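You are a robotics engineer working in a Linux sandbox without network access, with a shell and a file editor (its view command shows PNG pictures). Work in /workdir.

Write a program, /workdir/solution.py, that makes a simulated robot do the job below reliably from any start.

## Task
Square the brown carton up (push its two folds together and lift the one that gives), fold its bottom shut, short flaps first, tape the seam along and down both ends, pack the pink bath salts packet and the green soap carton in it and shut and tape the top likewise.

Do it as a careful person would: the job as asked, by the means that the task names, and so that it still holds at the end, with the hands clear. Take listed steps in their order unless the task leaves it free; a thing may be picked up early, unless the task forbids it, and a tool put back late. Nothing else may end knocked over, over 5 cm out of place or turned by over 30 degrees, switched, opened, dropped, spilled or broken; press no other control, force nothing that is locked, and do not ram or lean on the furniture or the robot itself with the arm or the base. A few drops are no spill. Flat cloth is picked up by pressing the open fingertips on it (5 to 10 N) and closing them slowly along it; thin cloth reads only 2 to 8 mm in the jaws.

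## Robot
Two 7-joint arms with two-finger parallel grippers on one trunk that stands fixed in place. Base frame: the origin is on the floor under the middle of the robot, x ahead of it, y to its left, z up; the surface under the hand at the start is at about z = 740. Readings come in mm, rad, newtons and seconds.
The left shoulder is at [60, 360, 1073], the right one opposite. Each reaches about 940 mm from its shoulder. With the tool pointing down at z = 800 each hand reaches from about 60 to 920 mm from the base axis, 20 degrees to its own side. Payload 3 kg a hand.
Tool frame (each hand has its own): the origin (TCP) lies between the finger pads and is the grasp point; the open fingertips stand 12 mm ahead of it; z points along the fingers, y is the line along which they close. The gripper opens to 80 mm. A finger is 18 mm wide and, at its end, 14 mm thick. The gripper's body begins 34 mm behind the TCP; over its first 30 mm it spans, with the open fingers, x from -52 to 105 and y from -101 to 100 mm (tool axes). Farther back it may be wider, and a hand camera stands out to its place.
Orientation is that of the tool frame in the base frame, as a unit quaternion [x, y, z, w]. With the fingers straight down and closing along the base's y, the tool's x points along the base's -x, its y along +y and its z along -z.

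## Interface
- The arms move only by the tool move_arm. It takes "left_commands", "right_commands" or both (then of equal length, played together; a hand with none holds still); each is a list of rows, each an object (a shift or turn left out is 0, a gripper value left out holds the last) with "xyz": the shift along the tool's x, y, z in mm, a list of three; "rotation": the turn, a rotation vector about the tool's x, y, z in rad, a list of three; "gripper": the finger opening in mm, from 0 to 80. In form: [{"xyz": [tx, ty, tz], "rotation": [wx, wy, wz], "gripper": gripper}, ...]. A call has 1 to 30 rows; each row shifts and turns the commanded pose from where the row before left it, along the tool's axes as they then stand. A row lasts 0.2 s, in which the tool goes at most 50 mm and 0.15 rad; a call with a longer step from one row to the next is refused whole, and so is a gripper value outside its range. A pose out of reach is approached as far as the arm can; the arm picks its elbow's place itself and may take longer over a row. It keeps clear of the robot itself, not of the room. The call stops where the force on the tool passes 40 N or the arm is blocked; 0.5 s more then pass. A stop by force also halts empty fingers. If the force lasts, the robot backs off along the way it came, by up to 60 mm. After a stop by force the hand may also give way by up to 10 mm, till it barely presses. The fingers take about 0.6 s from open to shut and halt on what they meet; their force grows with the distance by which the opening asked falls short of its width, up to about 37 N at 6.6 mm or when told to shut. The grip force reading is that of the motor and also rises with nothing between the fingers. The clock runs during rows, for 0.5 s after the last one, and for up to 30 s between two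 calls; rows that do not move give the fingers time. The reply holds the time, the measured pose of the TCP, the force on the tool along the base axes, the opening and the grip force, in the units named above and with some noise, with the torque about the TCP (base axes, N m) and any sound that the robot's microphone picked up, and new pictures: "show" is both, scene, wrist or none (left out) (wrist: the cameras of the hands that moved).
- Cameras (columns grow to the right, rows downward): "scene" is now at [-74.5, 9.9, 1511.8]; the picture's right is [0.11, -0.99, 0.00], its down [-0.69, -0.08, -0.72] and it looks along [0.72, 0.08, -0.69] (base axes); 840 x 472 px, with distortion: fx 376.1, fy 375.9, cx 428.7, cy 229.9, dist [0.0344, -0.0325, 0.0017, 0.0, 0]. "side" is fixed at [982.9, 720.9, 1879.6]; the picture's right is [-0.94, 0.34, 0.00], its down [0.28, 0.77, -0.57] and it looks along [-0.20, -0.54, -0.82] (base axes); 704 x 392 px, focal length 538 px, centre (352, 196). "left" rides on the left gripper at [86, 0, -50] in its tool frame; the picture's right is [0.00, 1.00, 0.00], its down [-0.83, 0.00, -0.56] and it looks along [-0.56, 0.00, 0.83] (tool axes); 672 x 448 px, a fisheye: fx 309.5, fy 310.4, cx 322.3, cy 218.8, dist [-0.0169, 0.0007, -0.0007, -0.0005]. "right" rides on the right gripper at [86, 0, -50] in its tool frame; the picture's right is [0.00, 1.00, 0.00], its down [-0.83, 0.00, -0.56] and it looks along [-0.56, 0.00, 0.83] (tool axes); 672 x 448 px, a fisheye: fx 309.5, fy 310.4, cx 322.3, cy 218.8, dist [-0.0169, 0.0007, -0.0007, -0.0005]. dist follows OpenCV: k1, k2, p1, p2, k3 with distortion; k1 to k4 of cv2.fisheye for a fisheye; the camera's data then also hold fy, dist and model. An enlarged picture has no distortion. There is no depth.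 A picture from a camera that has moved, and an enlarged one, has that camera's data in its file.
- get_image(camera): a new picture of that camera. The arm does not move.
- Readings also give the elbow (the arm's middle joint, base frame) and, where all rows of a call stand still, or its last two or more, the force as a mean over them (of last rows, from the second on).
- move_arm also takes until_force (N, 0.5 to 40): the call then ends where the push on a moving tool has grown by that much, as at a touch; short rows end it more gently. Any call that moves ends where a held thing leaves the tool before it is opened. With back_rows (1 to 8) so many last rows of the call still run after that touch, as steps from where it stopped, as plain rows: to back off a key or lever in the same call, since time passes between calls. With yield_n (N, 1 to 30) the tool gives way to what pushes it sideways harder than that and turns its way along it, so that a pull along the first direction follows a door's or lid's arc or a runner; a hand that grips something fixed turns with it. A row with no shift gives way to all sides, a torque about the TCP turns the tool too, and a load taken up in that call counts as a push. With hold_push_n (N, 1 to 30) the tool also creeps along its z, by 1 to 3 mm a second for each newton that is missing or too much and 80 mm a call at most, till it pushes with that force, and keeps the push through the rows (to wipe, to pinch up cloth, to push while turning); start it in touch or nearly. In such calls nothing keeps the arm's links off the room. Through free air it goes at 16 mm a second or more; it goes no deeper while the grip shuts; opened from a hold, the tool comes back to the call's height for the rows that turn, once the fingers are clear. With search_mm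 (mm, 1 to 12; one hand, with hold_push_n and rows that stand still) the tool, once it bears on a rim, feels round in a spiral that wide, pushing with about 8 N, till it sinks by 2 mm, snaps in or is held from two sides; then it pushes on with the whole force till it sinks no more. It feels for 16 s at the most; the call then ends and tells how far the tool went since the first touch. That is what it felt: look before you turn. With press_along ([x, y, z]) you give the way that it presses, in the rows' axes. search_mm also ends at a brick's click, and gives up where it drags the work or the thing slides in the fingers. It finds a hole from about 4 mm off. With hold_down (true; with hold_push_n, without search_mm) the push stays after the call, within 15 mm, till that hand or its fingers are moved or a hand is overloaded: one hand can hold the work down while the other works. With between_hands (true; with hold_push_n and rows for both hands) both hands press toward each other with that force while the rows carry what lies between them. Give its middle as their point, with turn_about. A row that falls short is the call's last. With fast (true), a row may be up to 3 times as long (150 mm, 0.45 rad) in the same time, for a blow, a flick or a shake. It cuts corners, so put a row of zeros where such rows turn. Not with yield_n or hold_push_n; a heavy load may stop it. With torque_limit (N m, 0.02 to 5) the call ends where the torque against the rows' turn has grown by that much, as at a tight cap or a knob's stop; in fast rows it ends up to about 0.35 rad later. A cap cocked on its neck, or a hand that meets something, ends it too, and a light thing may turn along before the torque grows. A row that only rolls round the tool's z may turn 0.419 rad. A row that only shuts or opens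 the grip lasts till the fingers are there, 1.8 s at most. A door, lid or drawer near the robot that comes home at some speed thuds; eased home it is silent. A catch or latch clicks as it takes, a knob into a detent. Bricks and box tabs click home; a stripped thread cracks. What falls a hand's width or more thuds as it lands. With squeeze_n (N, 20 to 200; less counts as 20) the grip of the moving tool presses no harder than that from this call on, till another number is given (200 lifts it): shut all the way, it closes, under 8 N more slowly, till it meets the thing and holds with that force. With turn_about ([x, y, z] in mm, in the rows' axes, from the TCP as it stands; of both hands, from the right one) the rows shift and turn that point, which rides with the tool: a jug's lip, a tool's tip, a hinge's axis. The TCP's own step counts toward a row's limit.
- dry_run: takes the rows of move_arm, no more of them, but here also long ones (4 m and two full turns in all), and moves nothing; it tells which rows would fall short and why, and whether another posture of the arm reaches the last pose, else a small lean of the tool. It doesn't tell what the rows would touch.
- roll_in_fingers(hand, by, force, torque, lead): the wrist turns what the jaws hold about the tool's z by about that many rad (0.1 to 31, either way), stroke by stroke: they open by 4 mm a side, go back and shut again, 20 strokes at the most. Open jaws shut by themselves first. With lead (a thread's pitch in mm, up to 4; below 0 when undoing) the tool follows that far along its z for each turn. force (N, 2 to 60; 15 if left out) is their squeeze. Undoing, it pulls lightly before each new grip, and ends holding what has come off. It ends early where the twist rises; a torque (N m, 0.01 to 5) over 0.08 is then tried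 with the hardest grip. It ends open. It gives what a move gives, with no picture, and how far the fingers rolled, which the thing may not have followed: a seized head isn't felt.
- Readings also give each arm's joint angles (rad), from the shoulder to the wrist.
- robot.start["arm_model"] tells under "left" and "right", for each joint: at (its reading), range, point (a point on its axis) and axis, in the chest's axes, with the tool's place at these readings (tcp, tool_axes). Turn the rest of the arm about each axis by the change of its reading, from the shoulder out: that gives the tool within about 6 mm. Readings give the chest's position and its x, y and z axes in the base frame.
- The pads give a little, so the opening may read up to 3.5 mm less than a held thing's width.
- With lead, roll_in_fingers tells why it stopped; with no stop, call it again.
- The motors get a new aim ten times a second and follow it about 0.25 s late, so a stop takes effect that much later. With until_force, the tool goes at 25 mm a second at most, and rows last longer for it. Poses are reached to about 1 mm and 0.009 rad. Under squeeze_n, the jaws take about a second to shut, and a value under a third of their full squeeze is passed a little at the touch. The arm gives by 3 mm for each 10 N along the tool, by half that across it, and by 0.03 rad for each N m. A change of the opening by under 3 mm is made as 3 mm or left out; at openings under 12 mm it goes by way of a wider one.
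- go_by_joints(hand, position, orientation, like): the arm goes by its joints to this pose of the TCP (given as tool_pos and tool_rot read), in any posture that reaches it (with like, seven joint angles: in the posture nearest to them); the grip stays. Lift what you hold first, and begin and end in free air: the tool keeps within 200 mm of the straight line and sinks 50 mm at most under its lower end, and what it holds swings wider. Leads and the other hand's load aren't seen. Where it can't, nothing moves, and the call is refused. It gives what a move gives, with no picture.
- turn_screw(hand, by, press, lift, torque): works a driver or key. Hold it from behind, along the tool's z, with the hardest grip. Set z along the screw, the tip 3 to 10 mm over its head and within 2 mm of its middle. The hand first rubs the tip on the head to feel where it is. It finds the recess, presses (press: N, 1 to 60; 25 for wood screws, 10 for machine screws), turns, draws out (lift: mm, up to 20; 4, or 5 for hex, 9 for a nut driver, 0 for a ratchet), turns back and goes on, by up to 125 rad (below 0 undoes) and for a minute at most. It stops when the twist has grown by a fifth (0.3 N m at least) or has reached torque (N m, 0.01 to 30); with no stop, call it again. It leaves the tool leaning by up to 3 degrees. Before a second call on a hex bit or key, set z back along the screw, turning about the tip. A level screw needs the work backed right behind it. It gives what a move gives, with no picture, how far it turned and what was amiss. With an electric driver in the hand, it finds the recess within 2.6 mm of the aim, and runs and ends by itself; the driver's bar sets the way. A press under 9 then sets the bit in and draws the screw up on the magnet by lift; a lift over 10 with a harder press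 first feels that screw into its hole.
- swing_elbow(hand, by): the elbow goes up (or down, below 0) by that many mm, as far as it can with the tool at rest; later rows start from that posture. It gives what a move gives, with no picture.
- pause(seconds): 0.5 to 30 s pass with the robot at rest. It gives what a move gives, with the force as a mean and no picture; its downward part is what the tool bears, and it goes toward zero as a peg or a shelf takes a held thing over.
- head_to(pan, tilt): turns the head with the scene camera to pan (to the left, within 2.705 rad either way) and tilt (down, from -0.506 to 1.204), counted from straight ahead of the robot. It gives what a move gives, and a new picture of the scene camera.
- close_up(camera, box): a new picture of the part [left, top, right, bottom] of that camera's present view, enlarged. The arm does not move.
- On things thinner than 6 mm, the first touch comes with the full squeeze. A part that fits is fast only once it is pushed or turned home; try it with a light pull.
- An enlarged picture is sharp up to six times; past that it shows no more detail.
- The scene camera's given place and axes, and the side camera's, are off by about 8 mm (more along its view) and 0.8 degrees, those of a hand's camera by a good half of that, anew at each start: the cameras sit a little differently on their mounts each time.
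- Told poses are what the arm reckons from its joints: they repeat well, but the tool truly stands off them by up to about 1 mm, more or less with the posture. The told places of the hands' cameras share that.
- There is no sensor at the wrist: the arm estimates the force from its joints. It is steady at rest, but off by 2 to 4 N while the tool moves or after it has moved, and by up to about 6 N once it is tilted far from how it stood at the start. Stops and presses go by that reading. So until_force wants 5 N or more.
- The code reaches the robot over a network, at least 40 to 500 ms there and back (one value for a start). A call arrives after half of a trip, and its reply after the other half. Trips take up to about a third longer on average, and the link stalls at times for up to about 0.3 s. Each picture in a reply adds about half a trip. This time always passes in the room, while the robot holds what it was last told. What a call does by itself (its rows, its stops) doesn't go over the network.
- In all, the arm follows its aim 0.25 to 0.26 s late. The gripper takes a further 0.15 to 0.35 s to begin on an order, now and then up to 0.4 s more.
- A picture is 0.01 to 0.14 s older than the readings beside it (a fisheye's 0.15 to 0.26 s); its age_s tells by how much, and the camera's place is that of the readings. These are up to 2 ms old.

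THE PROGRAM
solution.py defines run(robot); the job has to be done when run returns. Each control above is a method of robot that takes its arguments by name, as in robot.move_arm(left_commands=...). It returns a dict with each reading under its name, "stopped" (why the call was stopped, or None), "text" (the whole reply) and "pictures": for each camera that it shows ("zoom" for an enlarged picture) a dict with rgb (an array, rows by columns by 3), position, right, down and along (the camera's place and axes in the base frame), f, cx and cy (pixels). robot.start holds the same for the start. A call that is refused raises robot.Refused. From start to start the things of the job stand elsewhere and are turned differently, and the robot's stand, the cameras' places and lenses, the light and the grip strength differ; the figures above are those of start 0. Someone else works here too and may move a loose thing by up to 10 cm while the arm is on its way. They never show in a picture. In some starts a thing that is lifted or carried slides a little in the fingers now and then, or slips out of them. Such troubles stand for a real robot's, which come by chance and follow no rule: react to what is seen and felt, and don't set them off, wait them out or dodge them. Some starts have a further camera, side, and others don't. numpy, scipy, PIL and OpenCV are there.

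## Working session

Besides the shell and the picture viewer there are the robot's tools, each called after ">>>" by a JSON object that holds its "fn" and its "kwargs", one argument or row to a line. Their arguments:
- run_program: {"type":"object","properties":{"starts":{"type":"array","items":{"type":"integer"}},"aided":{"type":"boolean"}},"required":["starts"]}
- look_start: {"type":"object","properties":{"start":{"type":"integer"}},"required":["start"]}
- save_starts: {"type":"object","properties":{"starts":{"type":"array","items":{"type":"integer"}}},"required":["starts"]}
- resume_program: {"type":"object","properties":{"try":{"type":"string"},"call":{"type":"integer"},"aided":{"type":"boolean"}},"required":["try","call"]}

Start 0 reads:
time: 0.0
left_tool_pos: [539.0, 264.0, 1054.9]
left_tool_rot: [0.001, 1.0, 0.0, 0.0]
left_force: [0.0, 0.0, 0.0]
left_wrist_torque: [0.0, 0.0, 0.0]
left_opening: 79.9
left_grip_force: 0.0
left_joint angles: [0.105, -0.157, 0.091, 2.292, 0.016, 1.007, 0.183]
left_elbow: [91.1, 349.0, 1398.0]
right_tool_pos: [565.1, -219.9, 988.6]
right_tool_rot: [0.0, 1.0, 0.0, 0.0]
right_force: [0.0, 0.0, 0.0]
right_wrist_torque: [0.0, 0.0, 0.0]
right_opening: 79.9
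right_grip_force: 0.1
right_joint angles: [0.187, 0.033, 0.086, 2.257, -0.003, 0.853, 0.274]
right_elbow: [150.1, -336.0, 1386.0]
chest position: [0.1, 0.1, 1073.1]
chest axes: [[1.0, 0.0, 0.0], [0.0, 1.0, 0.0], [0.0, 0.0, 1.0]]
head pan, tilt: [0.11, 0.761]
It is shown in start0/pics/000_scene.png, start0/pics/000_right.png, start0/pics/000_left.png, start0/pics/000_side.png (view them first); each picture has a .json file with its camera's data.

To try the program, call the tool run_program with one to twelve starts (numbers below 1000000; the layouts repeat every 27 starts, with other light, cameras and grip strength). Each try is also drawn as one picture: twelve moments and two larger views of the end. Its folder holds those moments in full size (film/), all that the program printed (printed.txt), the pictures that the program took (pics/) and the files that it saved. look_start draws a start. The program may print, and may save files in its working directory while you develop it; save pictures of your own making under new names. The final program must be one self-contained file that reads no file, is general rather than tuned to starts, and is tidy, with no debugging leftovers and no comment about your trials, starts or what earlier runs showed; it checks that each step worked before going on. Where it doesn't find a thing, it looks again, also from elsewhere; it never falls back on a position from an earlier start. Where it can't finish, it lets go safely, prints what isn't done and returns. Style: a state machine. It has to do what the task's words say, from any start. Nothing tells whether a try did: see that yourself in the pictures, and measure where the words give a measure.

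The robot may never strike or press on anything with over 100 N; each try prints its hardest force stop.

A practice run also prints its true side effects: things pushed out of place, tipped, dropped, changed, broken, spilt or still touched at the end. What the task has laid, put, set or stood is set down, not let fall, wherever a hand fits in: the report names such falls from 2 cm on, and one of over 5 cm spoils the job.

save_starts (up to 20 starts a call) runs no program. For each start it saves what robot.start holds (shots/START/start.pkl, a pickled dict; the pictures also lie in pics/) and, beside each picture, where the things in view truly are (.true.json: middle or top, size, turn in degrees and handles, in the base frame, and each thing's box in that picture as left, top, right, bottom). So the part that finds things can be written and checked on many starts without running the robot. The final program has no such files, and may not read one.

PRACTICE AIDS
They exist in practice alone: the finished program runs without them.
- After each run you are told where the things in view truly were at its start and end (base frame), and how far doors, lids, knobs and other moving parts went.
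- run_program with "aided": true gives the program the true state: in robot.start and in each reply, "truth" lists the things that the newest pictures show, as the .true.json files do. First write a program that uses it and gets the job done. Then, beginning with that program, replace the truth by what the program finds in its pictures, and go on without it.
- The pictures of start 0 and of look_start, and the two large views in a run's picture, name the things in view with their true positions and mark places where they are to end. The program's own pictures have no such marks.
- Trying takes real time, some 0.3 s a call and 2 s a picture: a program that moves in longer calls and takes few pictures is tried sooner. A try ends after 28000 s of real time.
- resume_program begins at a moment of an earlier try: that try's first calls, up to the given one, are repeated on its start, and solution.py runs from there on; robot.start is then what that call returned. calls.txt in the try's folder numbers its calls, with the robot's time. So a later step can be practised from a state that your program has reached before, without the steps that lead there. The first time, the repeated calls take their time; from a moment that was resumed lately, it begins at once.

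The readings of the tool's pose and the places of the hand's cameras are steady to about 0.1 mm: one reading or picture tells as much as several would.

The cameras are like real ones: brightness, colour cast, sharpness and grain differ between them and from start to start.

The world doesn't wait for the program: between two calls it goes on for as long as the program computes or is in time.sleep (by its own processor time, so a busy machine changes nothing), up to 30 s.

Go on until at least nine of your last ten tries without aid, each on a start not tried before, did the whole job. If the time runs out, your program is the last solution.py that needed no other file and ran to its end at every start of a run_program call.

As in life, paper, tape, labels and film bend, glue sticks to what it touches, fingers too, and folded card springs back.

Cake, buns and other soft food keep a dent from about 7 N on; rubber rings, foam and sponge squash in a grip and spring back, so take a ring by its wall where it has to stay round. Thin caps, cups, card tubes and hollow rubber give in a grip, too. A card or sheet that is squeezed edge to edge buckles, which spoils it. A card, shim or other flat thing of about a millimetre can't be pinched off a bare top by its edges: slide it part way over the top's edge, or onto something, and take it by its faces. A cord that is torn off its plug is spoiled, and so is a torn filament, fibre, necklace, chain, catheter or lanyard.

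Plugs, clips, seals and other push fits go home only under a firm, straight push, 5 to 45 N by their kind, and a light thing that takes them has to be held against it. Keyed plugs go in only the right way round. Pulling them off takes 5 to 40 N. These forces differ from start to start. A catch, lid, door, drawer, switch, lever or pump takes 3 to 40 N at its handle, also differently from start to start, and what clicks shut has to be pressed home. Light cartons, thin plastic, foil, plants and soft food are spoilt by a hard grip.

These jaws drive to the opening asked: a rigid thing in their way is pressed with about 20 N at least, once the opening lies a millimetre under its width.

```bash
cd /workdir; ls -laR . | head -50; cat start0/pics/*.json; nproc; free -g; python3 -V
```

```text
.:
total 16
drwxr-xr-x  4 agent agent 4096 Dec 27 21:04 .
drwxr-xr-x 22 root  root  4096 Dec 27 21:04 ..
drwxr-xr-x  2 agent agent 4096 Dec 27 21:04 pics
drwxr-xr-x  3 agent agent 4096 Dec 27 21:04 start0

./pics:
total 8
drwxr-xr-x 2 agent agent 4096 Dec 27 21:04 .
drwxr-xr-x 4 agent agent 4096 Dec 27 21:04 ..

./start0:
total 12
drwxr-xr-x 3 agent agent 4096 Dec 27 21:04 .
drwxr-xr-x 4 agent agent 4096 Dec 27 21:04 ..
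drwxr-xr-x 2 agent agent 4096 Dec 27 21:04 pics

./start0/pics:
total 1784
drwxr-xr-x 2 agent agent   4096 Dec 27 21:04 .
drwxr-xr-x 3 agent agent   4096 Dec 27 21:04 ..
-rw-r--r-- 1 agent agent    273 Jan  1  1970 000_left.json
-rw-r--r-- 1 agent agent 447271 Jan  1  1970 000_left.png
-rw-r--r-- 1 agent agent    273 Jan  1  1970 000_right.json
-rw-r--r-- 1 agent agent 447992 Jan  1  1970 000_right.png
-rw-r--r-- 1 agent agent    267 Jan  1  1970 000_scene.json
-rw-r--r-- 1 agent agent 497210 Jan  1  1970 000_scene.png
-rw-r--r-- 1 agent agent    194 Jan  1  1970 000_side.json
-rw-r--r-- 1 agent agent 400454 Jan  1  1970 000_side.png
{"position": [452.5, 264.4, 1105.6], "right": [0.0024, 1.0, -0.0005], "down": [0.8279, -0.0017, 0.5609], "along": [0.5609, -0.0018, -0.8279], "f": 309.5, "cx": 322.3, "cy": 218.8, "fy": 310.4, "dist": [-0.0169, 0.0007, -0.0007, -0.0005], "model": "fisheye", "age_s": 0.192}{"position": [478.5, -220.5, 1039.5], "right": [0.0007, 1.0, -0.0007], "down": [0.8276, -0.0002, 0.5613], "along": [0.5613, -0.001, -0.8276], "f": 309.5, "cx": 322.3, "cy": 218.8, "fy": 310.4, "dist": [-0.0169, 0.0007, -0.0007, -0.0005], "model": "fisheye", "age_s": 0.236}{"position": [-74.5, 9.9, 1511.8], "right": [0.1096, -0.994, 0.0], "down": [-0.6854, -0.0755, -0.7243], "along": [0.7199, 0.0794, -0.6895], "f": 376.1, "cx": 428.7, "cy": 229.9, "fy": 375.9, "dist": [0.0344, -0.0325, 0.0017, 0.0, 0], "model": "radial", "age_s": 0.03}{"position": [982.9, 720.9, 1879.6], "right": [-0.9386, 0.345, 0.0], "down": [0.2827, 0.7692, -0.5731], "along": [-0.1977, -0.5379, -0.8195], "f": 538.5, "cx": 352.0, "cy": 196.0, "age_s": 0.05}2
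               total        used        free      shared  buff/cache   available
Mem:               3           0           3           0           0           3
Swap:              0           0           0
Python 3.13.15
```

View /workdir/start0/pics/000_scene.png

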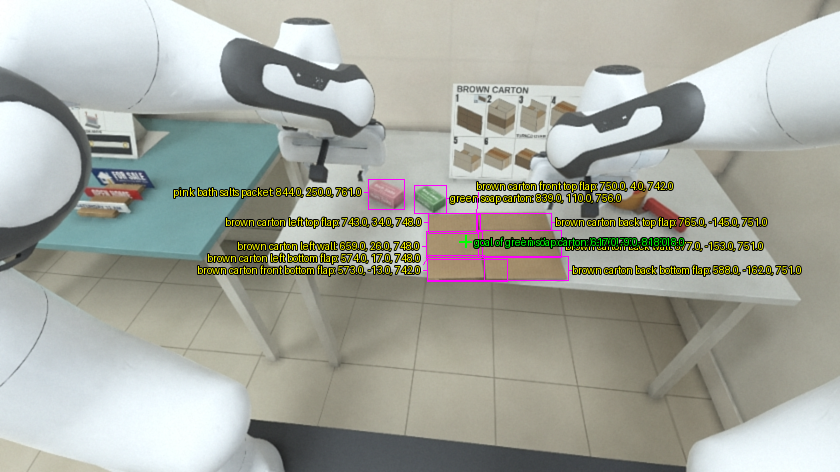

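View /workdir/start0/pics/000_side.png

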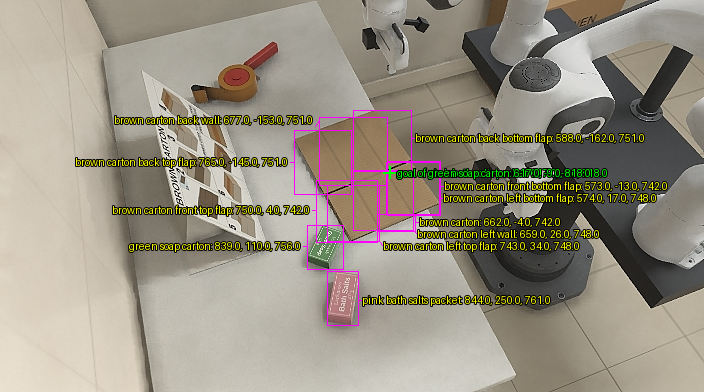

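View /workdir/start0/pics/000_left.png

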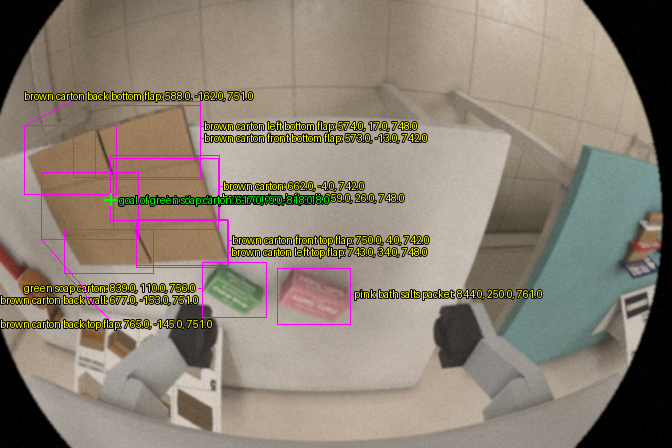

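View /workdir/start0/pics/000_right.png

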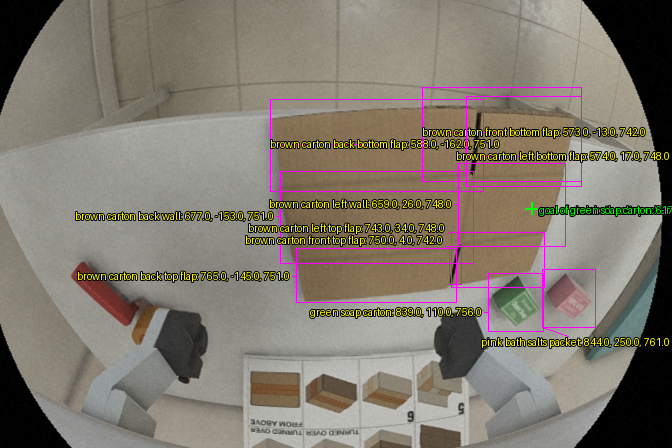

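>>> {"fn": "save_starts", "kwargs": {
  "starts": [0,1,2,3,4,5,6,7,8,9,10,11,12,13,14,15,16,17,18,19]
}}

```text
shots/0: start.pkl, pics/000_scene.true.json, pics/000_right.true.json, pics/000_left.true.json, pics/000_side.true.json
shots/1: start.pkl, pics/000_scene.true.json, pics/000_right.true.json, pics/000_left.true.json, pics/000_side.true.json
shots/2: start.pkl, pics/000_scene.true.json, pics/000_right.true.json, pics/000_left.true.json, pics/000_side.true.json
shots/3: start.pkl, pics/000_scene.true.json, pics/000_right.true.json, pics/000_left.true.json, pics/000_side.true.json
shots/4: start.pkl, pics/000_scene.true.json, pics/000_right.true.json, pics/000_left.true.json, pics/000_side.true.json
shots/5: start.pkl, pics/000_scene.true.json, pics/000_right.true.json, pics/000_left.true.json, pics/000_side.true.json
shots/6: start.pkl, pics/000_scene.true.json, pics/000_right.true.json, pics/000_left.true.json, pics/000_side.true.json
shots/7: start.pkl, pics/000_scene.true.json, pics/000_right.true.json, pics/000_left.true.json, pics/000_side.true.json
shots/8: start.pkl, pics/000_scene.true.json, pics/000_right.true.json, pics/000_left.true.json, pics/000_side.true.json
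shots/9: start.pkl, pics/000_scene.true.json, pics/000_right.true.json, pics/000_left.true.json, pics/000_side.true.json
shots/10: start.pkl, pics/000_scene.true.json, pics/000_right.true.json, pics/000_left.true.json, pics/000_side.true.json
shots/11: start.pkl, pics/000_scene.true.json, pics/000_right.true.json, pics/000_left.true.json, pics/000_side.true.json
shots/12: start.pkl, pics/000_scene.true.json, pics/000_right.true.json, pics/000_left.true.json, pics/000_side.true.json
shots/13: start.pkl, pics/000_scene.true.json, pics/000_right.true.json, pics/000_left.true.json, pics/000_side.true.json
shots/14: start.pkl, pics/000_scene.true.json, pics/000_right.true.json, pics/000_left.true.json, pics/000_side.true.json
shots/15: start.pkl, pics/000_scene.true.json, pics/000_right.true.json, pics/000_left.true.json, pics/000_side.true.json
shots/16: start.pkl, pics/000_scene.true.json, pics/000_right.true.json, pics/000_left.true.json, pics/000_side.true.json
shots/17: start.pkl, pics/000_scene.true.json, pics/000_right.true.json, pics/000_left.true.json, pics/000_side.true.json
shots/18: start.pkl, pics/000_scene.true.json, pics/000_right.true.json, pics/000_left.true.json, pics/000_side.true.json
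shots/19: start.pkl, pics/000_scene.true.json, pics/000_right.true.json, pics/000_left.true.json, pics/000_side.true.json
```

```bash
cd /workdir; ls -R shots | head -40; cat shots/0/pics/*scene*.true.json; python3 -c "
import pickle
d=pickle.load(open('shots/0/start.pkl','rb'))
for k,v in d.items():
    if k!='pictures': print(k, v)
"; pip list 2>/dev/null
```

```text
shots:
0
1
10
11
12
13
14
15
16
17
18
19
2
3
4
5
6
7
8
9

shots/0:
pics
start.pkl

shots/0/pics:
000_left.json
000_left.png
000_left.true.json
000_right.json
000_right.png
000_right.true.json
000_scene.json
000_scene.png
000_scene.true.json
000_side.json
000_side.png
000_side.true.json

{"time_s": 0.0, "things": [{"name": "brown carton", "centre": [662.0, -4.0, 742.0], "size": [210.0, 101.0, 4.0], "yaw": -84.0, "tilt": 0, "foot_top_z": [740.0, 743.0]}, {"name": "pink bath salts packet", "centre": [844.0, 250.0, 761.0], "size": [105.0, 52.0, 42.0], "yaw": -119.0, "tilt": 0, "foot_top_z": [740.0, 782.0], "box": [368, 179, 404, 209]}, {"name": "brown carton inside", "top": [617.0, -9.0, 818.0], "size": [198.0, 138.0], "yaw": -84.0}, {"name": "green soap carton", "centre": [839.0, 110.0, 756.0], "size": [90.0, 54.0, 32.0], "yaw": 48.0, "tilt": 0, "foot_top_z": [740.0, 772.0], "box": [414, 185, 446, 213]}, {"name": "brown carton back bottom flap", "centre": [588.0, -162.0, 751.0], "handles": [[562.0, -199.0, 751.0]], "moves": "turns", "axis": [0.1, -1.0, 0.0], "pivot": [626.0, -158.0, 751.0], "now": 0.0, "shut_open": [90.0, 0.0], "box": [484, 256, 568, 280]}, {"name": "brown carton back wall", "centre": [677.0, -153.0, 751.0], "moves": "turns", "axis": [-1.0, -0.1, 0.0], "pivot": [687.0, -258.0, 749.0], "now": 178.0, "shut_open": [90.0, 0.0], "box": [478, 230, 561, 257]}, {"name": "brown carton back top flap",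 "centre": [765.0, -145.0, 751.0], "handles": [[795.0, -142.0, 751.0]], "moves": "turns", "axis": [-0.1, 1.0, 0.0], "pivot": [727.0, -148.0, 751.0], "now": 0.0, "shut_open": [90.0, 0.0], "box": [477, 213, 551, 230]}, {"name": "brown carton front bottom flap", "centre": [573.0, -13.0, 742.0], "handles": [[540.0, 18.0, 742.0]], "moves": "turns", "axis": [-0.1, 1.0, 0.0], "pivot": [611.0, -9.0, 742.0], "now": 0.0, "shut_open": [90.0, 0.0], "box": [427, 259, 507, 281]}, {"name": "brown carton left bottom flap", "centre": [574.0, 17.0, 748.0], "handles": [[547.0, -9.0, 749.0]], "moves": "turns", "axis": [0.1, -0.99, 0.03], "pivot": [612.0, 21.0, 748.0], "now": 0.0, "shut_open": [90.0, 0.0], "box": [427, 255, 484, 280]}, {"name": "brown carton left wall", "centre": [659.0, 26.0, 748.0], "moves": "turns", "axis": [-1.0, -0.1, 0.0], "pivot": [666.0, -49.0, 749.0], "now": 2.0, "shut_open": [90.0, 0.0], "box": [426, 231, 482, 257]}, {"name": "brown carton front top flap", "centre": [750.0, 4.0, 742.0], "handles": [[780.0, 7.0, 742.0]], "moves": "turns", "axis": [0.1, -1.0, 0.0], "pivot": [712.0, 1.0, 742.0], "now": 0.0, "shut_open": [90.0, 0.0], "box": [476, 214, 480, 231]}, {"name": "brown carton left top flap", "centre": [743.0, 34.0, 748.0], "handles": [[773.0, 37.0, 748.0]], "moves": "turns", "axis": [-0.1, 0.99, -0.03], "pivot": [705.0, 30.0, 748.0], "now": 0.0, "shut_open": [90.0, 0.0], "box": [428, 213, 477, 233]}]}stopped None
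text time: 0.0
left_tool_pos: [539.0, 264.0, 1054.9]
left_tool_rot: [0.001, 1.0, 0.0, 0.0]
left_force: [0.0, 0.0, 0.0]
left_wrist_torque: [0.0, 0.0, 0.0]
left_opening: 79.9
left_grip_force: 0.0
left_joint angles: [0.105, -0.157, 0.091, 2.292, 0.016, 1.007, 0.183]
left_elbow: [91.1, 349.0, 1398.0]
right_tool_pos: [565.1, -219.9, 988.6]
right_tool_rot: [0.0, 1.0, 0.0, 0.0]
right_force: [0.0, 0.0, 0.0]
right_wrist_torque: [0.0, 0.0, 0.0]
right_opening: 79.9
right_grip_force: 0.1
right_joint angles: [0.187, 0.033, 0.086, 2.257, -0.003, 0.853, 0.274]
right_elbow: [150.1, -336.0, 1386.0]
chest position: [0.1, 0.1, 1073.1]
chest axes: [[1.0, 0.0, 0.0], [0.0, 1.0, 0.0], [0.0, 0.0, 1.0]]
head pan, tilt: [0.11, 0.761]
time 0.0
left_tool_pos [539.0, 264.0, 1054.9]
left_tool_rot [0.001, 1.0, 0.0, 0.0]
left_force [0.0, 0.0, 0.0]
left_wrist_torque [0.0, 0.0, 0.0]
left_opening 79.9
left_grip_force 0.0
left_joint angles [0.105, -0.157, 0.091, 2.292, 0.016, 1.007, 0.183]
left_elbow [91.1, 349.0, 1398.0]
right_tool_pos [565.1, -219.9, 988.6]
right_tool_rot [0.0, 1.0, 0.0, 0.0]
right_force [0.0, 0.0, 0.0]
right_wrist_torque [0.0, 0.0, 0.0]
right_opening 79.9
right_grip_force 0.1
right_joint angles [0.187, 0.033, 0.086, 2.257, -0.003, 0.853, 0.274]
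right_elbow [150.1, -336.0, 1386.0]
chest position [0.1, 0.1, 1073.1]
chest axes [[1.0, 0.0, 0.0], [0.0, 1.0, 0.0], [0.0, 0.0, 1.0]]
head pan, tilt [0.11, 0.761]
arm_model {'left': {'at': [0.10472, -0.15673, 0.09076, 2.29214, 0.01658, 1.00653, 0.18396], 'range': [[-2.86234, 2.86234], [-1.72788, 1.72788], [-2.86234, 2.86234], [0.10472, 3.03687], [-2.86234, 2.86234], [-0.57596, 3.12414], [-3.64774, 2.07694]], 'point': [[60.0, 360.0, 0.0], [60.0, 360.0, 0.0], [10.9, 365.2, 312.1], [90.8, 349.2, 325.0], [452.8, 280.0, 189.0], [452.8, 280.0, 189.0], [539.2, 263.8, 81.9]], 'axis': [[0.0, 0.0, -1.0], [0.1045, 0.9945, 0.0], [0.1553, -0.0163, -0.9877], [0.1931, 0.9811, 0.0142], [-0.8301, 0.1557, 0.5355], [0.1844, 0.9828, 0.0002], [0.0008, -0.0003, 1.0]], 'slides': [False, False, False, False, False, False, False], 'tcp': [539.1, 263.8, -18.1], 'tool_axes': [[-1.0, 0.0016, 0.0008], [0.0016, 1.0, 0.0003], [-0.0008, 0.0003, -1.0]]}, 'right': {'at': [0.18605, 0.03264, 0.08482, 2.25619, -0.00367, 0.85312, 0.27367], 'range': [[-2.86234, 2.86234], [-1.72788, 1.72788], [-2.86234, 2.86234], [0.10472, 3.03687], [-2.86234, 2.86234], [-0.57596, 3.12414], [-3.64774, 2.07694]], 'point': [[60.0, -360.0, 0.0], [60.0, -360.0, 0.0], [70.1, -358.1, 315.8], [149.6, -336.0, 313.2], [480.4, -243.6, 122.7], [480.4, -243.6, 122.7], [565.1, -219.9, 15.7]], 'axis': [[0.0, 0.0, 1.0], [-0.1849, 0.9828, 0.0], [0.0321, 0.006, 0.9995], [-0.2675, 0.9635, 0.0028], [0.7252, 0.2033, -0.6578], [-0.2699, 0.9629, 0.0], [-0.0003, -0.0001, -1.0]], 'slides': [False, False, False, False, False, False, False], 'tcp': [565.1, -219.9, -84.3], 'tool_axes': [[-1.0, 0.0003, 0.0003], [0.0003, 1.0, -0.0001], [-0.0003, -0.0001, -1.0]]}}
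```

>>> {"fn": "save_starts", "kwargs": {
  "starts": [20,21,22,23,24,25,26,27,28,29]
}}

```text
shots/20: start.pkl, pics/000_scene.true.json, pics/000_right.true.json, pics/000_left.true.json, pics/000_side.true.json
shots/21: start.pkl, pics/000_scene.true.json, pics/000_right.true.json, pics/000_left.true.json, pics/000_side.true.json
shots/22: start.pkl, pics/000_scene.true.json, pics/000_right.true.json, pics/000_left.true.json, pics/000_side.true.json
shots/23: start.pkl, pics/000_scene.true.json, pics/000_right.true.json, pics/000_left.true.json, pics/000_side.true.json
shots/24: start.pkl, pics/000_scene.true.json, pics/000_right.true.json, pics/000_left.true.json, pics/000_side.true.json
shots/25: start.pkl, pics/000_scene.true.json, pics/000_right.true.json, pics/000_left.true.json, pics/000_side.true.json
shots/26: start.pkl, pics/000_scene.true.json, pics/000_right.true.json, pics/000_left.true.json, pics/000_side.true.json
shots/27: start.pkl, pics/000_scene.true.json, pics/000_right.true.json, pics/000_left.true.json, pics/000_side.true.json
shots/28: start.pkl, pics/000_scene.true.json, pics/000_right.true.json, pics/000_left.true.json, pics/000_side.true.json
shots/29: start.pkl, pics/000_scene.true.json, pics/000_right.true.json, pics/000_left.true.json, pics/000_side.true.json
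```

```bash
cd /workdir; python3 -c "
import json,glob,os,pickle
for s in range(30):
    things={}
    for f in sorted(glob.glob(f'shots/{s}/pics/*.true.json')):
        for t in json.load(open(f))['things']:
            things[t['name']]=t
    d=pickle.load(open(f'shots/{s}/start.pkl','rb'))
    print(s, list(d['pictures']), d['left_tool_pos'], d['right_tool_pos'], d['head pan, tilt'])
    for n,t in things.items():
        if 'moves' not in t: print('   ',n,t.get('centre',t.get('top')),t['size'],t['yaw'], t.get('foot_top_z'))
"; python3 -c "
import cv2,numpy,scipy,PIL;print(cv2.__version__,numpy.__version__,scipy.__version__,PIL.__version__)
try:
    import matplotlib; print('mpl')
except Exception as e: print(e)
try:
    import mujoco; print('mj')
except Exception as e: print(e)"
```

```text
0 ['scene', 'right', 'left', 'side'] [539.0, 264.0, 1054.9] [565.1, -219.9, 988.6] [0.11, 0.761]
    brown carton [662.0, -4.0, 742.0] [210.0, 101.0, 4.0] -84.0 [740.0, 743.0]
    pink bath salts packet [844.0, 250.0, 761.0] [105.0, 52.0, 42.0] -119.0 [740.0, 782.0]
    brown carton inside [617.0, -9.0, 818.0] [198.0, 138.0] -84.0 None
    green soap carton [839.0, 110.0, 756.0] [90.0, 54.0, 32.0] 48.0 [740.0, 772.0]
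1 ['scene', 'right', 'left', 'side'] [679.5, 109.5, 1031.0] [527.2, -396.2, 1038.9] [-0.014, 0.833]
    brown carton [629.0, -193.0, 742.0] [210.0, 101.0, 4.0] -80.0 [740.0, 743.0]
    pink bath salts packet [625.0, 48.0, 761.0] [105.0, 52.0, 42.0] 55.0 [740.0, 782.0]
    brown carton inside [585.0, -200.0, 818.0] [198.0, 138.0] -80.0 None
    green soap carton [518.0, 118.0, 756.0] [90.0, 54.0, 32.0] 81.0 [740.0, 772.0]
    red tape gun [671.0, -532.0, 769.0] [307.0, 125.0, 58.0] 36.0 [740.0, 798.0]
    carton leaflet [951.0, -102.0, 873.0] [420.0, 193.0, 265.0] -78.0 [740.0, 1005.0]
2 ['scene', 'right', 'left', 'side'] [654.3, 159.3, 1019.1] [618.4, -318.0, 1038.3] [-0.035, 0.764]
    brown carton [705.0, -175.0, 742.0] [210.0, 101.0, 4.0] -90.0 [740.0, 743.0]
    pink bath salts packet [881.0, 32.0, 761.0] [105.0, 52.0, 42.0] -58.0 [740.0, 782.0]
    brown carton inside [660.0, -175.0, 818.0] [198.0, 138.0] -90.0 None
    green soap carton [578.0, 64.0, 756.0] [90.0, 54.0, 32.0] 20.0 [740.0, 772.0]
    red tape gun [744.0, -586.0, 769.0] [307.0, 125.0, 58.0] 10.0 [740.0, 798.0]
3 ['scene', 'right', 'left', 'side'] [508.0, 232.0, 977.0] [477.8, -249.8, 1011.1] [0.073, 0.771]
    brown carton [704.0, -72.0, 742.0] [210.0, 101.0, 4.0] -82.0 [740.0, 743.0]
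    pink bath salts packet [759.0, 188.0, 761.0] [105.0, 52.0, 42.0] 134.0 [740.0, 782.0]
    brown carton inside [660.0, -78.0, 818.0] [198.0, 138.0] -82.0 None
    green soap carton [636.0, 114.0, 756.0] [90.0, 54.0, 32.0] -140.0 [740.0, 772.0]
    red tape gun [736.0, -423.0, 769.0] [307.0, 125.0, 58.0] 6.0 [740.0, 798.0]
4 ['scene', 'right', 'left', 'side'] [518.2, 270.6, 1061.8] [645.9, -215.2, 1053.3] [0.049, 0.785]
    pink bath salts packet [612.0, 196.0, 761.0] [105.0, 52.0, 42.0] -114.0 [740.0, 782.0]
    brown carton inside [710.0, -25.0, 818.0] [198.0, 138.0] -90.0 None
    green soap carton [752.0, 138.0, 756.0] [90.0, 54.0, 32.0] -98.0 [740.0, 772.0]
    red tape gun [794.0, -436.0, 769.0] [307.0, 125.0, 58.0] 10.0 [740.0, 798.0]
5 ['scene', 'right', 'left', 'side'] [613.1, 167.9, 1005.1] [533.2, -295.3, 1033.7] [-0.023, 0.778]
    brown carton [706.0, -223.0, 742.0] [210.0, 101.0, 4.0] -108.0 [740.0, 743.0]
    pink bath salts packet [749.0, -30.0, 761.0] [105.0, 52.0, 42.0] -90.0 [740.0, 782.0]
    brown carton inside [664.0, -209.0, 818.0] [198.0, 138.0] -108.0 None
    green soap carton [677.0, 101.0, 756.0] [90.0, 54.0, 32.0] 141.0 [740.0, 772.0]
6 ['scene', 'right', 'left', 'side'] [601.8, 184.5, 977.2] [477.5, -223.2, 1074.7] [0.037, 0.792]
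    brown carton [605.0, -125.0, 742.0] [210.0, 101.0, 4.0] -90.0 [740.0, 743.0]
    pink bath salts packet [731.0, 152.0, 761.0] [105.0, 52.0, 42.0] 136.0 [740.0, 782.0]
    brown carton inside [560.0, -125.0, 818.0] [198.0, 138.0] -90.0 None
    green soap carton [546.0, 199.0, 756.0] [90.0, 54.0, 32.0] -108.0 [740.0, 772.0]
7 ['scene', 'right', 'left', 'side'] [689.9, 117.2, 1058.6] [491.6, -328.6, 999.1] [-0.126, 0.771]
    brown carton [719.0, -186.0, 742.0] [210.0, 101.0, 4.0] -97.0 [740.0, 743.0]
    pink bath salts packet [777.0, 55.0, 761.0] [105.0, 52.0, 42.0] -148.0 [740.0, 782.0]
    brown carton inside [674.0, -181.0, 818.0] [198.0, 138.0] -97.0 None
    green soap carton [614.0, 80.0, 756.0] [90.0, 54.0, 32.0] -21.0 [740.0, 772.0]
    red tape gun [687.0, -602.0, 769.0] [307.0, 125.0, 58.0] 31.0 [740.0, 798.0]
8 ['scene', 'right', 'left', 'side'] [645.6, 142.4, 1005.3] [574.0, -322.1, 1014.2] [-0.072, 0.747]
    brown carton [724.0, -241.0, 742.0] [210.0, 101.0, 4.0] -86.0 [740.0, 743.0]
    pink bath salts packet [848.0, 39.0, 761.0] [105.0, 52.0, 42.0] -83.0 [740.0, 782.0]
    brown carton inside [679.0, -245.0, 818.0] [198.0, 138.0] -86.0 None
    green soap carton [637.0, 42.0, 756.0] [90.0, 54.0, 32.0] -55.0 [740.0, 772.0]
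    red tape gun [767.0, -630.0, 769.0] [307.0, 125.0, 58.0] 26.0 [740.0, 798.0]
9 ['scene', 'right', 'left', 'side'] [685.6, 132.0, 1050.6] [467.9, -401.4, 1063.0] [-0.173, 0.757]
    brown carton [732.0, -274.0, 742.0] [210.0, 101.0, 4.0] -80.0 [740.0, 743.0]
    pink bath salts packet [787.0, 87.0, 761.0] [105.0, 52.0, 42.0] 42.0 [740.0, 782.0]
    brown carton inside [688.0, -282.0, 818.0] [198.0, 138.0] -80.0 None
    green soap carton [630.0, -27.0, 756.0] [90.0, 54.0, 32.0] 11.0 [740.0, 772.0]
10 ['scene', 'right', 'left', 'side'] [653.1, 146.5, 1042.3] [565.3, -374.7, 1012.3] [-0.086, 0.775]
    brown carton [712.0, -150.0, 742.0] [210.0, 101.0, 4.0] -74.0 [740.0, 743.0]
    pink bath salts packet [691.0, 49.0, 761.0] [105.0, 52.0, 42.0] -5.0 [740.0, 782.0]
    brown carton inside [669.0, -162.0, 818.0] [198.0, 138.0] -74.0 None
    green soap carton [669.0, 196.0, 756.0] [90.0, 54.0, 32.0] 24.0 [740.0, 772.0]
    red tape gun [798.0, -484.0, 769.0] [307.0, 125.0, 58.0] -1.0 [740.0, 798.0]
11 ['scene', 'right', 'left', 'side'] [341.4, 671.5, 992.0] [562.9, -231.9, 1030.6] [0.038, 0.756]
    brown carton [711.0, -24.0, 742.0] [210.0, 101.0, 4.0] -85.0 [740.0, 743.0]
    pink bath salts packet [782.0, 308.0, 761.0] [105.0, 52.0, 42.0] -78.0 [740.0, 782.0]
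    brown carton inside [667.0, -28.0, 818.0] [198.0, 138.0] -85.0 None
    green soap carton [766.0, 163.0, 756.0] [90.0, 54.0, 32.0] -149.0 [740.0, 772.0]
    red tape gun [747.0, -393.0, 769.0] [307.0, 125.0, 58.0] 8.0 [740.0, 798.0]
12 ['scene', 'right', 'left', 'side'] [589.7, 229.7, 982.1] [525.8, -325.6, 1041.7] [-0.079, 0.819]
    brown carton [646.0, -177.0, 742.0] [210.0, 101.0, 4.0] -96.0 [740.0, 743.0]
    pink bath salts packet [607.0, 53.0, 761.0] [105.0, 52.0, 42.0] -90.0 [740.0, 782.0]
    brown carton inside [602.0, -172.0, 818.0] [198.0, 138.0] -96.0 None
    green soap carton [588.0, 208.0, 756.0] [90.0, 54.0, 32.0] -168.0 [740.0, 772.0]
    red tape gun [775.0, -534.0, 769.0] [307.0, 125.0, 58.0] 16.0 [740.0, 798.0]
13 ['scene', 'right', 'left', 'side'] [583.4, 219.2, 973.2] [491.9, -256.2, 1045.8] [-0.01, 0.749]
    brown carton [706.0, -154.0, 742.0] [210.0, 101.0, 4.0] -117.0 [740.0, 743.0]
    pink bath salts packet [747.0, 141.0, 761.0] [105.0, 52.0, 42.0] -121.0 [740.0, 782.0]
    brown carton inside [666.0, -134.0, 818.0] [198.0, 138.0] -117.0 None
    green soap carton [862.0, 55.0, 756.0] [90.0, 54.0, 32.0] 90.0 [740.0, 772.0]
14 ['scene', 'right', 'left', 'side'] [669.2, 188.1, 1069.1] [458.9, -230.5, 1077.7] [-0.091, 0.801]
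    brown carton [744.0, -117.0, 742.0] [210.0, 101.0, 4.0] -86.0 [740.0, 743.0]
    pink bath salts packet [754.0, 86.0, 761.0] [105.0, 52.0, 42.0] -32.0 [740.0, 782.0]
    brown carton inside [699.0, -120.0, 818.0] [198.0, 138.0] -86.0 None
    green soap carton [587.0, 136.0, 756.0] [90.0, 54.0, 32.0] 9.0 [740.0, 772.0]
15 ['scene', 'right', 'left', 'side'] [645.4, 264.1, 1065.8] [486.4, -165.5, 1056.6] [0.012, 0.824]
    brown carton [682.0, -39.0, 742.0] [210.0, 101.0, 4.0] -98.0 [740.0, 743.0]
    pink bath salts packet [600.0, 187.0, 761.0] [105.0, 52.0, 42.0] -8.0 [740.0, 782.0]
    brown carton inside [638.0, -33.0, 818.0] [198.0, 138.0] -98.0 None
    green soap carton [515.0, 67.0, 756.0] [90.0, 54.0, 32.0] -102.0 [740.0, 772.0]
16 ['scene', 'right', 'left', 'side'] [609.9, 223.9, 979.0] [647.0, -213.8, 1041.3] [0.063, 0.782]
    brown carton [642.0, -52.0, 742.0] [210.0, 101.0, 4.0] -75.0 [740.0, 743.0]
    pink bath salts packet [797.0, 136.0, 761.0] [105.0, 52.0, 42.0] 127.0 [740.0, 782.0]
    brown carton inside [599.0, -64.0, 818.0] [198.0, 138.0] -75.0 None
    green soap carton [593.0, 172.0, 756.0] [90.0, 54.0, 32.0] 41.0 [740.0, 772.0]
    red tape gun [753.0, -522.0, 769.0] [307.0, 125.0, 58.0] -6.0 [740.0, 798.0]
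17 ['scene', 'right', 'left', 'side'] [495.5, 188.8, 1049.2] [554.3, -281.7, 1055.1] [0.079, 0.82]
    pink bath salts packet [705.0, 87.0, 761.0] [105.0, 52.0, 42.0] 105.0 [740.0, 782.0]
    brown carton inside [646.0, -110.0, 818.0] [198.0, 138.0] -128.0 None
    green soap carton [552.0, 119.0, 756.0] [90.0, 54.0, 32.0] -49.0 [740.0, 772.0]
18 ['scene', 'right', 'left', 'side'] [480.1, 70.8, 1046.3] [397.4, -327.2, 1069.1] [-0.079, 0.827]
    brown carton [589.0, -203.0, 742.0] [210.0, 101.0, 4.0] -115.0 [740.0, 743.0]
    pink bath salts packet [650.0, 37.0, 761.0] [105.0, 52.0, 42.0] -58.0 [740.0, 782.0]
    brown carton inside [548.0, -184.0, 818.0] [198.0, 138.0] -115.0 None
    green soap carton [549.0, 26.0, 756.0] [90.0, 54.0, 32.0] -84.0 [740.0, 772.0]
    red tape gun [624.0, -537.0, 769.0] [307.0, 125.0, 58.0] 14.0 [740.0, 798.0]
19 ['scene', 'right', 'left', 'side'] [357.7, 656.0, 1022.3] [566.8, -174.5, 1051.1] [0.077, 0.771]
    brown carton [657.0, -44.0, 742.0] [210.0, 101.0, 4.0] -80.0 [740.0, 743.0]
    pink bath salts packet [800.0, 167.0, 761.0] [105.0, 52.0, 42.0] 73.0 [740.0, 782.0]
    brown carton inside [613.0, -52.0, 818.0] [198.0, 138.0] -80.0 None
    green soap carton [666.0, 152.0, 756.0] [90.0, 54.0, 32.0] -123.0 [740.0, 772.0]
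20 ['scene', 'right', 'left', 'side'] [509.1, 209.5, 1057.4] [460.6, -269.3, 1001.6] [0.094, 0.831]
    brown carton [633.0, -106.0, 742.0] [210.0, 101.0, 4.0] -63.0 [740.0, 743.0]
    pink bath salts packet [677.0, 111.0, 761.0] [105.0, 52.0, 42.0] -134.0 [740.0, 782.0]
    brown carton inside [593.0, -126.0, 818.0] [198.0, 138.0] -63.0 None
    green soap carton [556.0, 143.0, 756.0] [90.0, 54.0, 32.0] 163.0 [740.0, 772.0]
    red tape gun [645.0, -495.0, 769.0] [307.0, 125.0, 58.0] 14.0 [740.0, 798.0]
21 ['scene', 'right', 'left', 'side'] [347.4, 666.5, 991.8] [617.7, -236.3, 993.3] [0.147, 0.742]
    brown carton [697.0, -31.0, 742.0] [210.0, 101.0, 4.0] -86.0 [740.0, 743.0]
    pink bath salts packet [852.0, 167.0, 761.0] [105.0, 52.0, 42.0] -4.0 [740.0, 782.0]
    brown carton inside [653.0, -34.0, 818.0] [198.0, 138.0] -86.0 None
    green soap carton [716.0, 250.0, 756.0] [90.0, 54.0, 32.0] -151.0 [740.0, 772.0]
    red tape gun [789.0, -429.0, 769.0] [307.0, 125.0, 58.0] 20.0 [740.0, 798.0]
22 ['scene', 'right', 'left', 'side'] [533.0, 120.1, 1017.2] [475.1, -349.7, 1021.3] [-0.133, 0.764]
    brown carton [634.0, -224.0, 742.0] [210.0, 101.0, 4.0] -87.0 [740.0, 743.0]
    pink bath salts packet [833.0, 138.0, 761.0] [105.0, 52.0, 42.0] 56.0 [740.0, 782.0]
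    brown carton inside [589.0, -226.0, 818.0] [198.0, 138.0] -87.0 None
    green soap carton [715.0, 94.0, 756.0] [90.0, 54.0, 32.0] 107.0 [740.0, 772.0]
23 ['scene', 'right', 'left', 'side'] [517.0, 210.3, 1002.6] [546.0, -135.0, 983.7] [0.11, 0.794]
    brown carton [707.0, -59.0, 742.0] [210.0, 101.0, 4.0] -84.0 [740.0, 743.0]
    pink bath salts packet [591.0, 343.0, 761.0] [105.0, 52.0, 42.0] -2.0 [740.0, 782.0]
    brown carton inside [662.0, -64.0, 818.0] [198.0, 138.0] -84.0 None
    green soap carton [613.0, 168.0, 756.0] [90.0, 54.0, 32.0] -48.0 [740.0, 772.0]
    red tape gun [722.0, -407.0, 769.0] [307.0, 125.0, 58.0] 1.0 [740.0, 798.0]
24 ['scene', 'right', 'left', 'side'] [579.4, 186.3, 1056.8] [543.7, -317.0, 1071.8] [-0.079, 0.789]
    brown carton [652.0, -198.0, 742.0] [210.0, 101.0, 4.0] -76.0 [740.0, 743.0]
    pink bath salts packet [656.0, 150.0, 761.0] [105.0, 52.0, 42.0] -25.0 [740.0, 782.0]
    brown carton inside [609.0, -208.0, 818.0] [198.0, 138.0] -76.0 None
    green soap carton [696.0, -9.0, 756.0] [90.0, 54.0, 32.0] -17.0 [740.0, 772.0]
    red tape gun [736.0, -569.0, 769.0] [307.0, 125.0, 58.0] 25.0 [740.0, 798.0]
25 ['scene', 'right', 'left', 'side'] [581.4, 135.9, 1009.3] [559.4, -403.9, 1070.0] [-0.22, 0.813]
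    brown carton [663.0, -218.0, 742.0] [210.0, 101.0, 4.0] -72.0 [740.0, 743.0]
    pink bath salts packet [850.0, 65.0, 761.0] [105.0, 52.0, 42.0] -155.0 [740.0, 782.0]
    brown carton inside [621.0, -232.0, 818.0] [198.0, 138.0] -72.0 None
    green soap carton [602.0, -4.0, 756.0] [90.0, 54.0, 32.0] -22.0 [740.0, 772.0]
    red tape gun [741.0, -604.0, 769.0] [307.0, 125.0, 58.0] -17.0 [740.0, 798.0]
26 ['scene', 'right', 'left', 'side'] [404.5, 599.7, 1011.2] [599.1, -354.7, 986.3] [-0.07, 0.754]
    brown carton [709.0, -189.0, 742.0] [210.0, 101.0, 4.0] -79.0 [740.0, 743.0]
    pink bath salts packet [810.0, 132.0, 761.0] [105.0, 52.0, 42.0] 109.0 [740.0, 782.0]
    brown carton inside [665.0, -197.0, 818.0] [198.0, 138.0] -79.0 None
    green soap carton [629.0, 41.0, 756.0] [90.0, 54.0, 32.0] -71.0 [740.0, 772.0]
    red tape gun [707.0, -585.0, 769.0] [307.0, 125.0, 58.0] 6.0 [740.0, 798.0]
27 ['scene', 'right', 'left', 'side'] [581.1, 293.0, 1072.1] [603.9, -159.3, 1078.9] [0.112, 0.771]
    brown carton [662.0, -4.0, 742.0] [210.0, 101.0, 4.0] -84.0 [740.0, 743.0]
    pink bath salts packet [844.0, 250.0, 761.0] [105.0, 52.0, 42.0] -119.0 [740.0, 782.0]
    brown carton inside [617.0, -9.0, 818.0] [198.0, 138.0] -84.0 None
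    green soap carton [839.0, 110.0, 756.0] [90.0, 54.0, 32.0] 48.0 [740.0, 772.0]
28 ['scene', 'right', 'left', 'side'] [480.4, 69.4, 1008.5] [486.5, -276.5, 988.8] [0.007, 0.841]
    brown carton [629.0, -193.0, 742.0] [210.0, 101.0, 4.0] -80.0 [740.0, 743.0]
    pink bath salts packet [625.0, 48.0, 761.0] [105.0, 52.0, 42.0] 55.0 [740.0, 782.0]
    brown carton inside [585.0, -200.0, 818.0] [198.0, 138.0] -80.0 None
    green soap carton [518.0, 118.0, 756.0] [90.0, 54.0, 32.0] 81.0 [740.0, 772.0]
    red tape gun [671.0, -532.0, 769.0] [307.0, 125.0, 58.0] 36.0 [740.0, 798.0]
29 ['scene', 'right', 'left', 'side'] [676.7, 175.5, 1033.1] [472.3, -272.1, 992.5] [-0.014, 0.771]
    brown carton [705.0, -175.0, 742.0] [210.0, 101.0, 4.0] -90.0 [740.0, 743.0]
    pink bath salts packet [881.0, 32.0, 761.0] [105.0, 52.0, 42.0] -58.0 [740.0, 782.0]
    brown carton inside [660.0, -175.0, 818.0] [198.0, 138.0] -90.0 None
    green soap carton [578.0, 64.0, 756.0] [90.0, 54.0, 32.0] 20.0 [740.0, 772.0]
4.12.0 2.3.5 1.16.1 12.3.0
No module named 'matplotlib'
mj
```

```bash
cd /workdir; cat > solution.py <<'EOF'
import numpy as np
from PIL import Image
def run(robot):
    r=robot.move_arm(right_commands=[{"xyz":[20,-30,-10]}]*8, left_commands=[{"xyz":[10,30,-10]}]*8, show="both")
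    print(r['text'])
    r=robot.close_up(camera="scene", box=[440,70,620,190]); print(r['text'])
    r=robot.close_up(camera="scene", box=[400,190,600,300])
    r=robot.close_up(camera="scene", box=[590,160,720,250])
    r=robot.close_up(camera="side", box=[170,20,310,120])
    r=robot.close_up(camera="side", box=[270,90,470,260])
    print({k:(type(v), v if k not in('pictures','text') else None) for k,v in r.items()})
    print({k:{a:(b if a!='rgb' else b.shape) for a,b in v.items()} for k,v in r['pictures'].items()})
EOF
```

```text
(no output)
```

>>> {"fn": "run_program", "kwargs": {
  "starts": [0],
  "aided": true
}}

```text
start 0: the program ran to its end; ended at 4 s after 6 calls; force stops 0; side effects: none; picture: runs/003_start0/film.png
truly, at the start (base frame, mm): brown carton middle [662.0, -4.0, 742.0], turned -84.0 degrees; pink bath salts packet middle [844.0, 250.0, 761.0], turned -119.0 degrees; brown carton inside top [617.0, -9.0, 818.0], turned -84.0 degrees; green soap carton middle [839.0, 110.0, 756.0], turned 48.0 degrees; brown carton back bottom flap middle [588.0, -162.0, 751.0], turned to 0.0 degrees (shut 90.0, open 0.0); brown carton back wall middle [677.0, -153.0, 751.0], turned to 178.0 degrees (shut 90.0, open 0.0); brown carton back top flap middle [765.0, -145.0, 751.0], turned to 0.0 degrees (shut 90.0, open 0.0); brown carton front bottom flap middle [573.0, -13.0, 742.0], turned to 0.0 degrees (shut 90.0, open 0.0); brown carton left bottom flap middle [574.0, 17.0, 748.0], turned to 0.0 degrees (shut 90.0, open 0.0); brown carton left wall middle [659.0, 26.0, 748.0], turned to 2.0 degrees (shut 90.0, open 0.0); brown carton front top flap middle [750.0, 4.0, 742.0], turned to 0.0 degrees (shut 90.0, open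 0.0); brown carton left top flap middle [743.0, 34.0, 748.0], turned to 0.0 degrees (shut 90.0, open 0.0)
truly, at the end (base frame, mm): brown carton middle [662.0, -4.0, 742.0], turned -84.0 degrees; pink bath salts packet middle [844.0, 250.0, 761.0], turned -119.0 degrees; brown carton inside top [617.0, -9.0, 818.0], turned -84.0 degrees; green soap carton middle [839.0, 110.0, 756.0], turned 48.0 degrees
truly, parts that move: brown carton back bottom flap turns from 90 (shut) to 0 (open) degrees: 0 at the start, 0 to 0 on the way, 0 at the end; brown carton back wall turns from 90 (shut) to 0 (open) degrees: 178 at the start, 178 to 178 on the way, 178 at the end; brown carton back top flap turns from 90 (shut) to 0 (open) degrees: 0 at the start, 0 to 0 on the way, 0 at the end; brown carton front bottom flap turns from 90 (shut) to 0 (open) degrees: 0 at the start, 0 to 0 on the way, 0 at the end; brown carton left bottom flap turns from 90 (shut) to 0 (open) degrees: 0 at the start, 0 to 0 on the way, 0 at the end; brown carton left wall turns from 90 (shut) to 0 (open) degrees: 2 at the start, 2 to 2 on the way, 2 at the end; brown carton front top flap turns from 90 (shut) to 0 (open) degrees: 0 at the start, 0 to 0 on the way, 0 at the end; brown carton left top flap turns from 90 (shut) to 0 (open) degrees: 0 at the start, 0 to 0 on the way, 0 at the end
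time: 2.2
left_tool_pos: [459.6, 504.6, 1135.2]
left_tool_rot: [0.001, 1.0, -0.001, 0.0]
left_force: [1.2, 0.9, -1.4]
left_wrist_torque: [-0.37, 0.11, 0.05]
left_opening: 79.9
left_grip_force: 0.1
left_joint angles: [-0.103, -0.428, -0.215, 2.334, -0.091, 1.229, -0.271]
left_elbow: [1.1, 371.1, 1393.9]
right_tool_pos: [404.8, -459.4, 1068.1]
right_tool_rot: [0.0, 1.0, 0.002, 0.001]
right_force: [0.4, 0.2, 0.2]
right_wrist_torque: [-0.14, 0.02, 0.11]
right_opening: 79.9
right_grip_force: 0.0
right_joint angles: [-0.065, -0.604, -0.202, 2.646, -0.126, 1.091, -0.175]
right_elbow: [-54.0, -368.9, 1378.9]
left joints allow a turn about the tool's z of: [4.189, -2.443]
right joints allow a turn about the tool's z of: [3.316, -4.363]
chest position: [0.4, 0.1, 1073.1]
chest axes: [[1.0, 0.0, -0.0003], [0.0, 1.0, 0.0], [0.0003, 0.0, 1.0]]
head pan, tilt: [0.11, 0.761]
3.96 times; it has an f, cx and cy of its own
{'stopped': (<class 'NoneType'>, None), 'text': (<class 'str'>, None), '2.31 times; it has an f, cx and cy of its own': (<class 'str'>, ''), 'truth': (<class 'list'>, [{'name': 'brown carton', 'centre': [662.0, -4.0, 742.0], 'size': [210.0, 101.0, 4.0], 'yaw': -84.0, 'tilt': 0, 'foot_top_z': [740.0, 743.0]}, {'name': 'pink bath salts packet', 'centre': [844.0, 250.0, 761.0], 'size': [105.0, 52.0, 42.0], 'yaw': -119.0, 'tilt': 0, 'foot_top_z': [740.0, 782.0]}, {'name': 'brown carton inside', 'top': [617.0, -9.0, 818.0], 'size': [198.0, 138.0], 'yaw': -84.0}, {'name': 'green soap carton', 'centre': [839.0, 110.0, 756.0], 'size': [90.0, 54.0, 32.0], 'yaw': 48.0, 'tilt': 0, 'foot_top_z': [740.0, 772.0]}]), 'pictures': (<class 'dict'>, None)}
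{'zoom': {'position': array([ 982.9,  720.9, 1879.6]), 'right': array([-0.9386,  0.345 ,  0.    ]), 'down': array([ 0.2827,  0.7692, -0.5731]), 'along': array([-0.1977, -0.5379, -0.8195]), 'f': 1241.7, 'cx': 310.5, 'cy': 244.4, 'age_s': 0.057, 'rgb': (392, 704, 3)}}
```

```bash
cd /workdir; ls -R runs; cat runs/003_start0/calls.txt
```

```text
runs:
003_start0

runs/003_start0:
calls.txt
film
film.png
pics
printed.txt
solution.py

runs/003_start0/film:
00_0s.png
01_0s.png
02_0s.png
03_2s.png
04_2s.png
05_2s.png
06_2s.png
07_2s.png
08_2s.png
09_4s.png
10_4s.png
11_4s.png

runs/003_start0/pics:
000_left.json
000_left.png
000_right.json
000_right.png
000_scene.json
000_scene.png
000_side.json
000_side.png
001_left.json
001_left.png
001_right.json
001_right.png
001_scene.json
001_scene.png
002_zoom.json
002_zoom.png
003_zoom.json
003_zoom.png
004_zoom.json
004_zoom.png
005_zoom.json
005_zoom.png
006_zoom.json
006_zoom.png
1 2.2 s move_arm
2 2.8 s close_up
3 3.2 s close_up
4 3.5 s close_up
5 3.8 s close_up
6 4.2 s close_up
```

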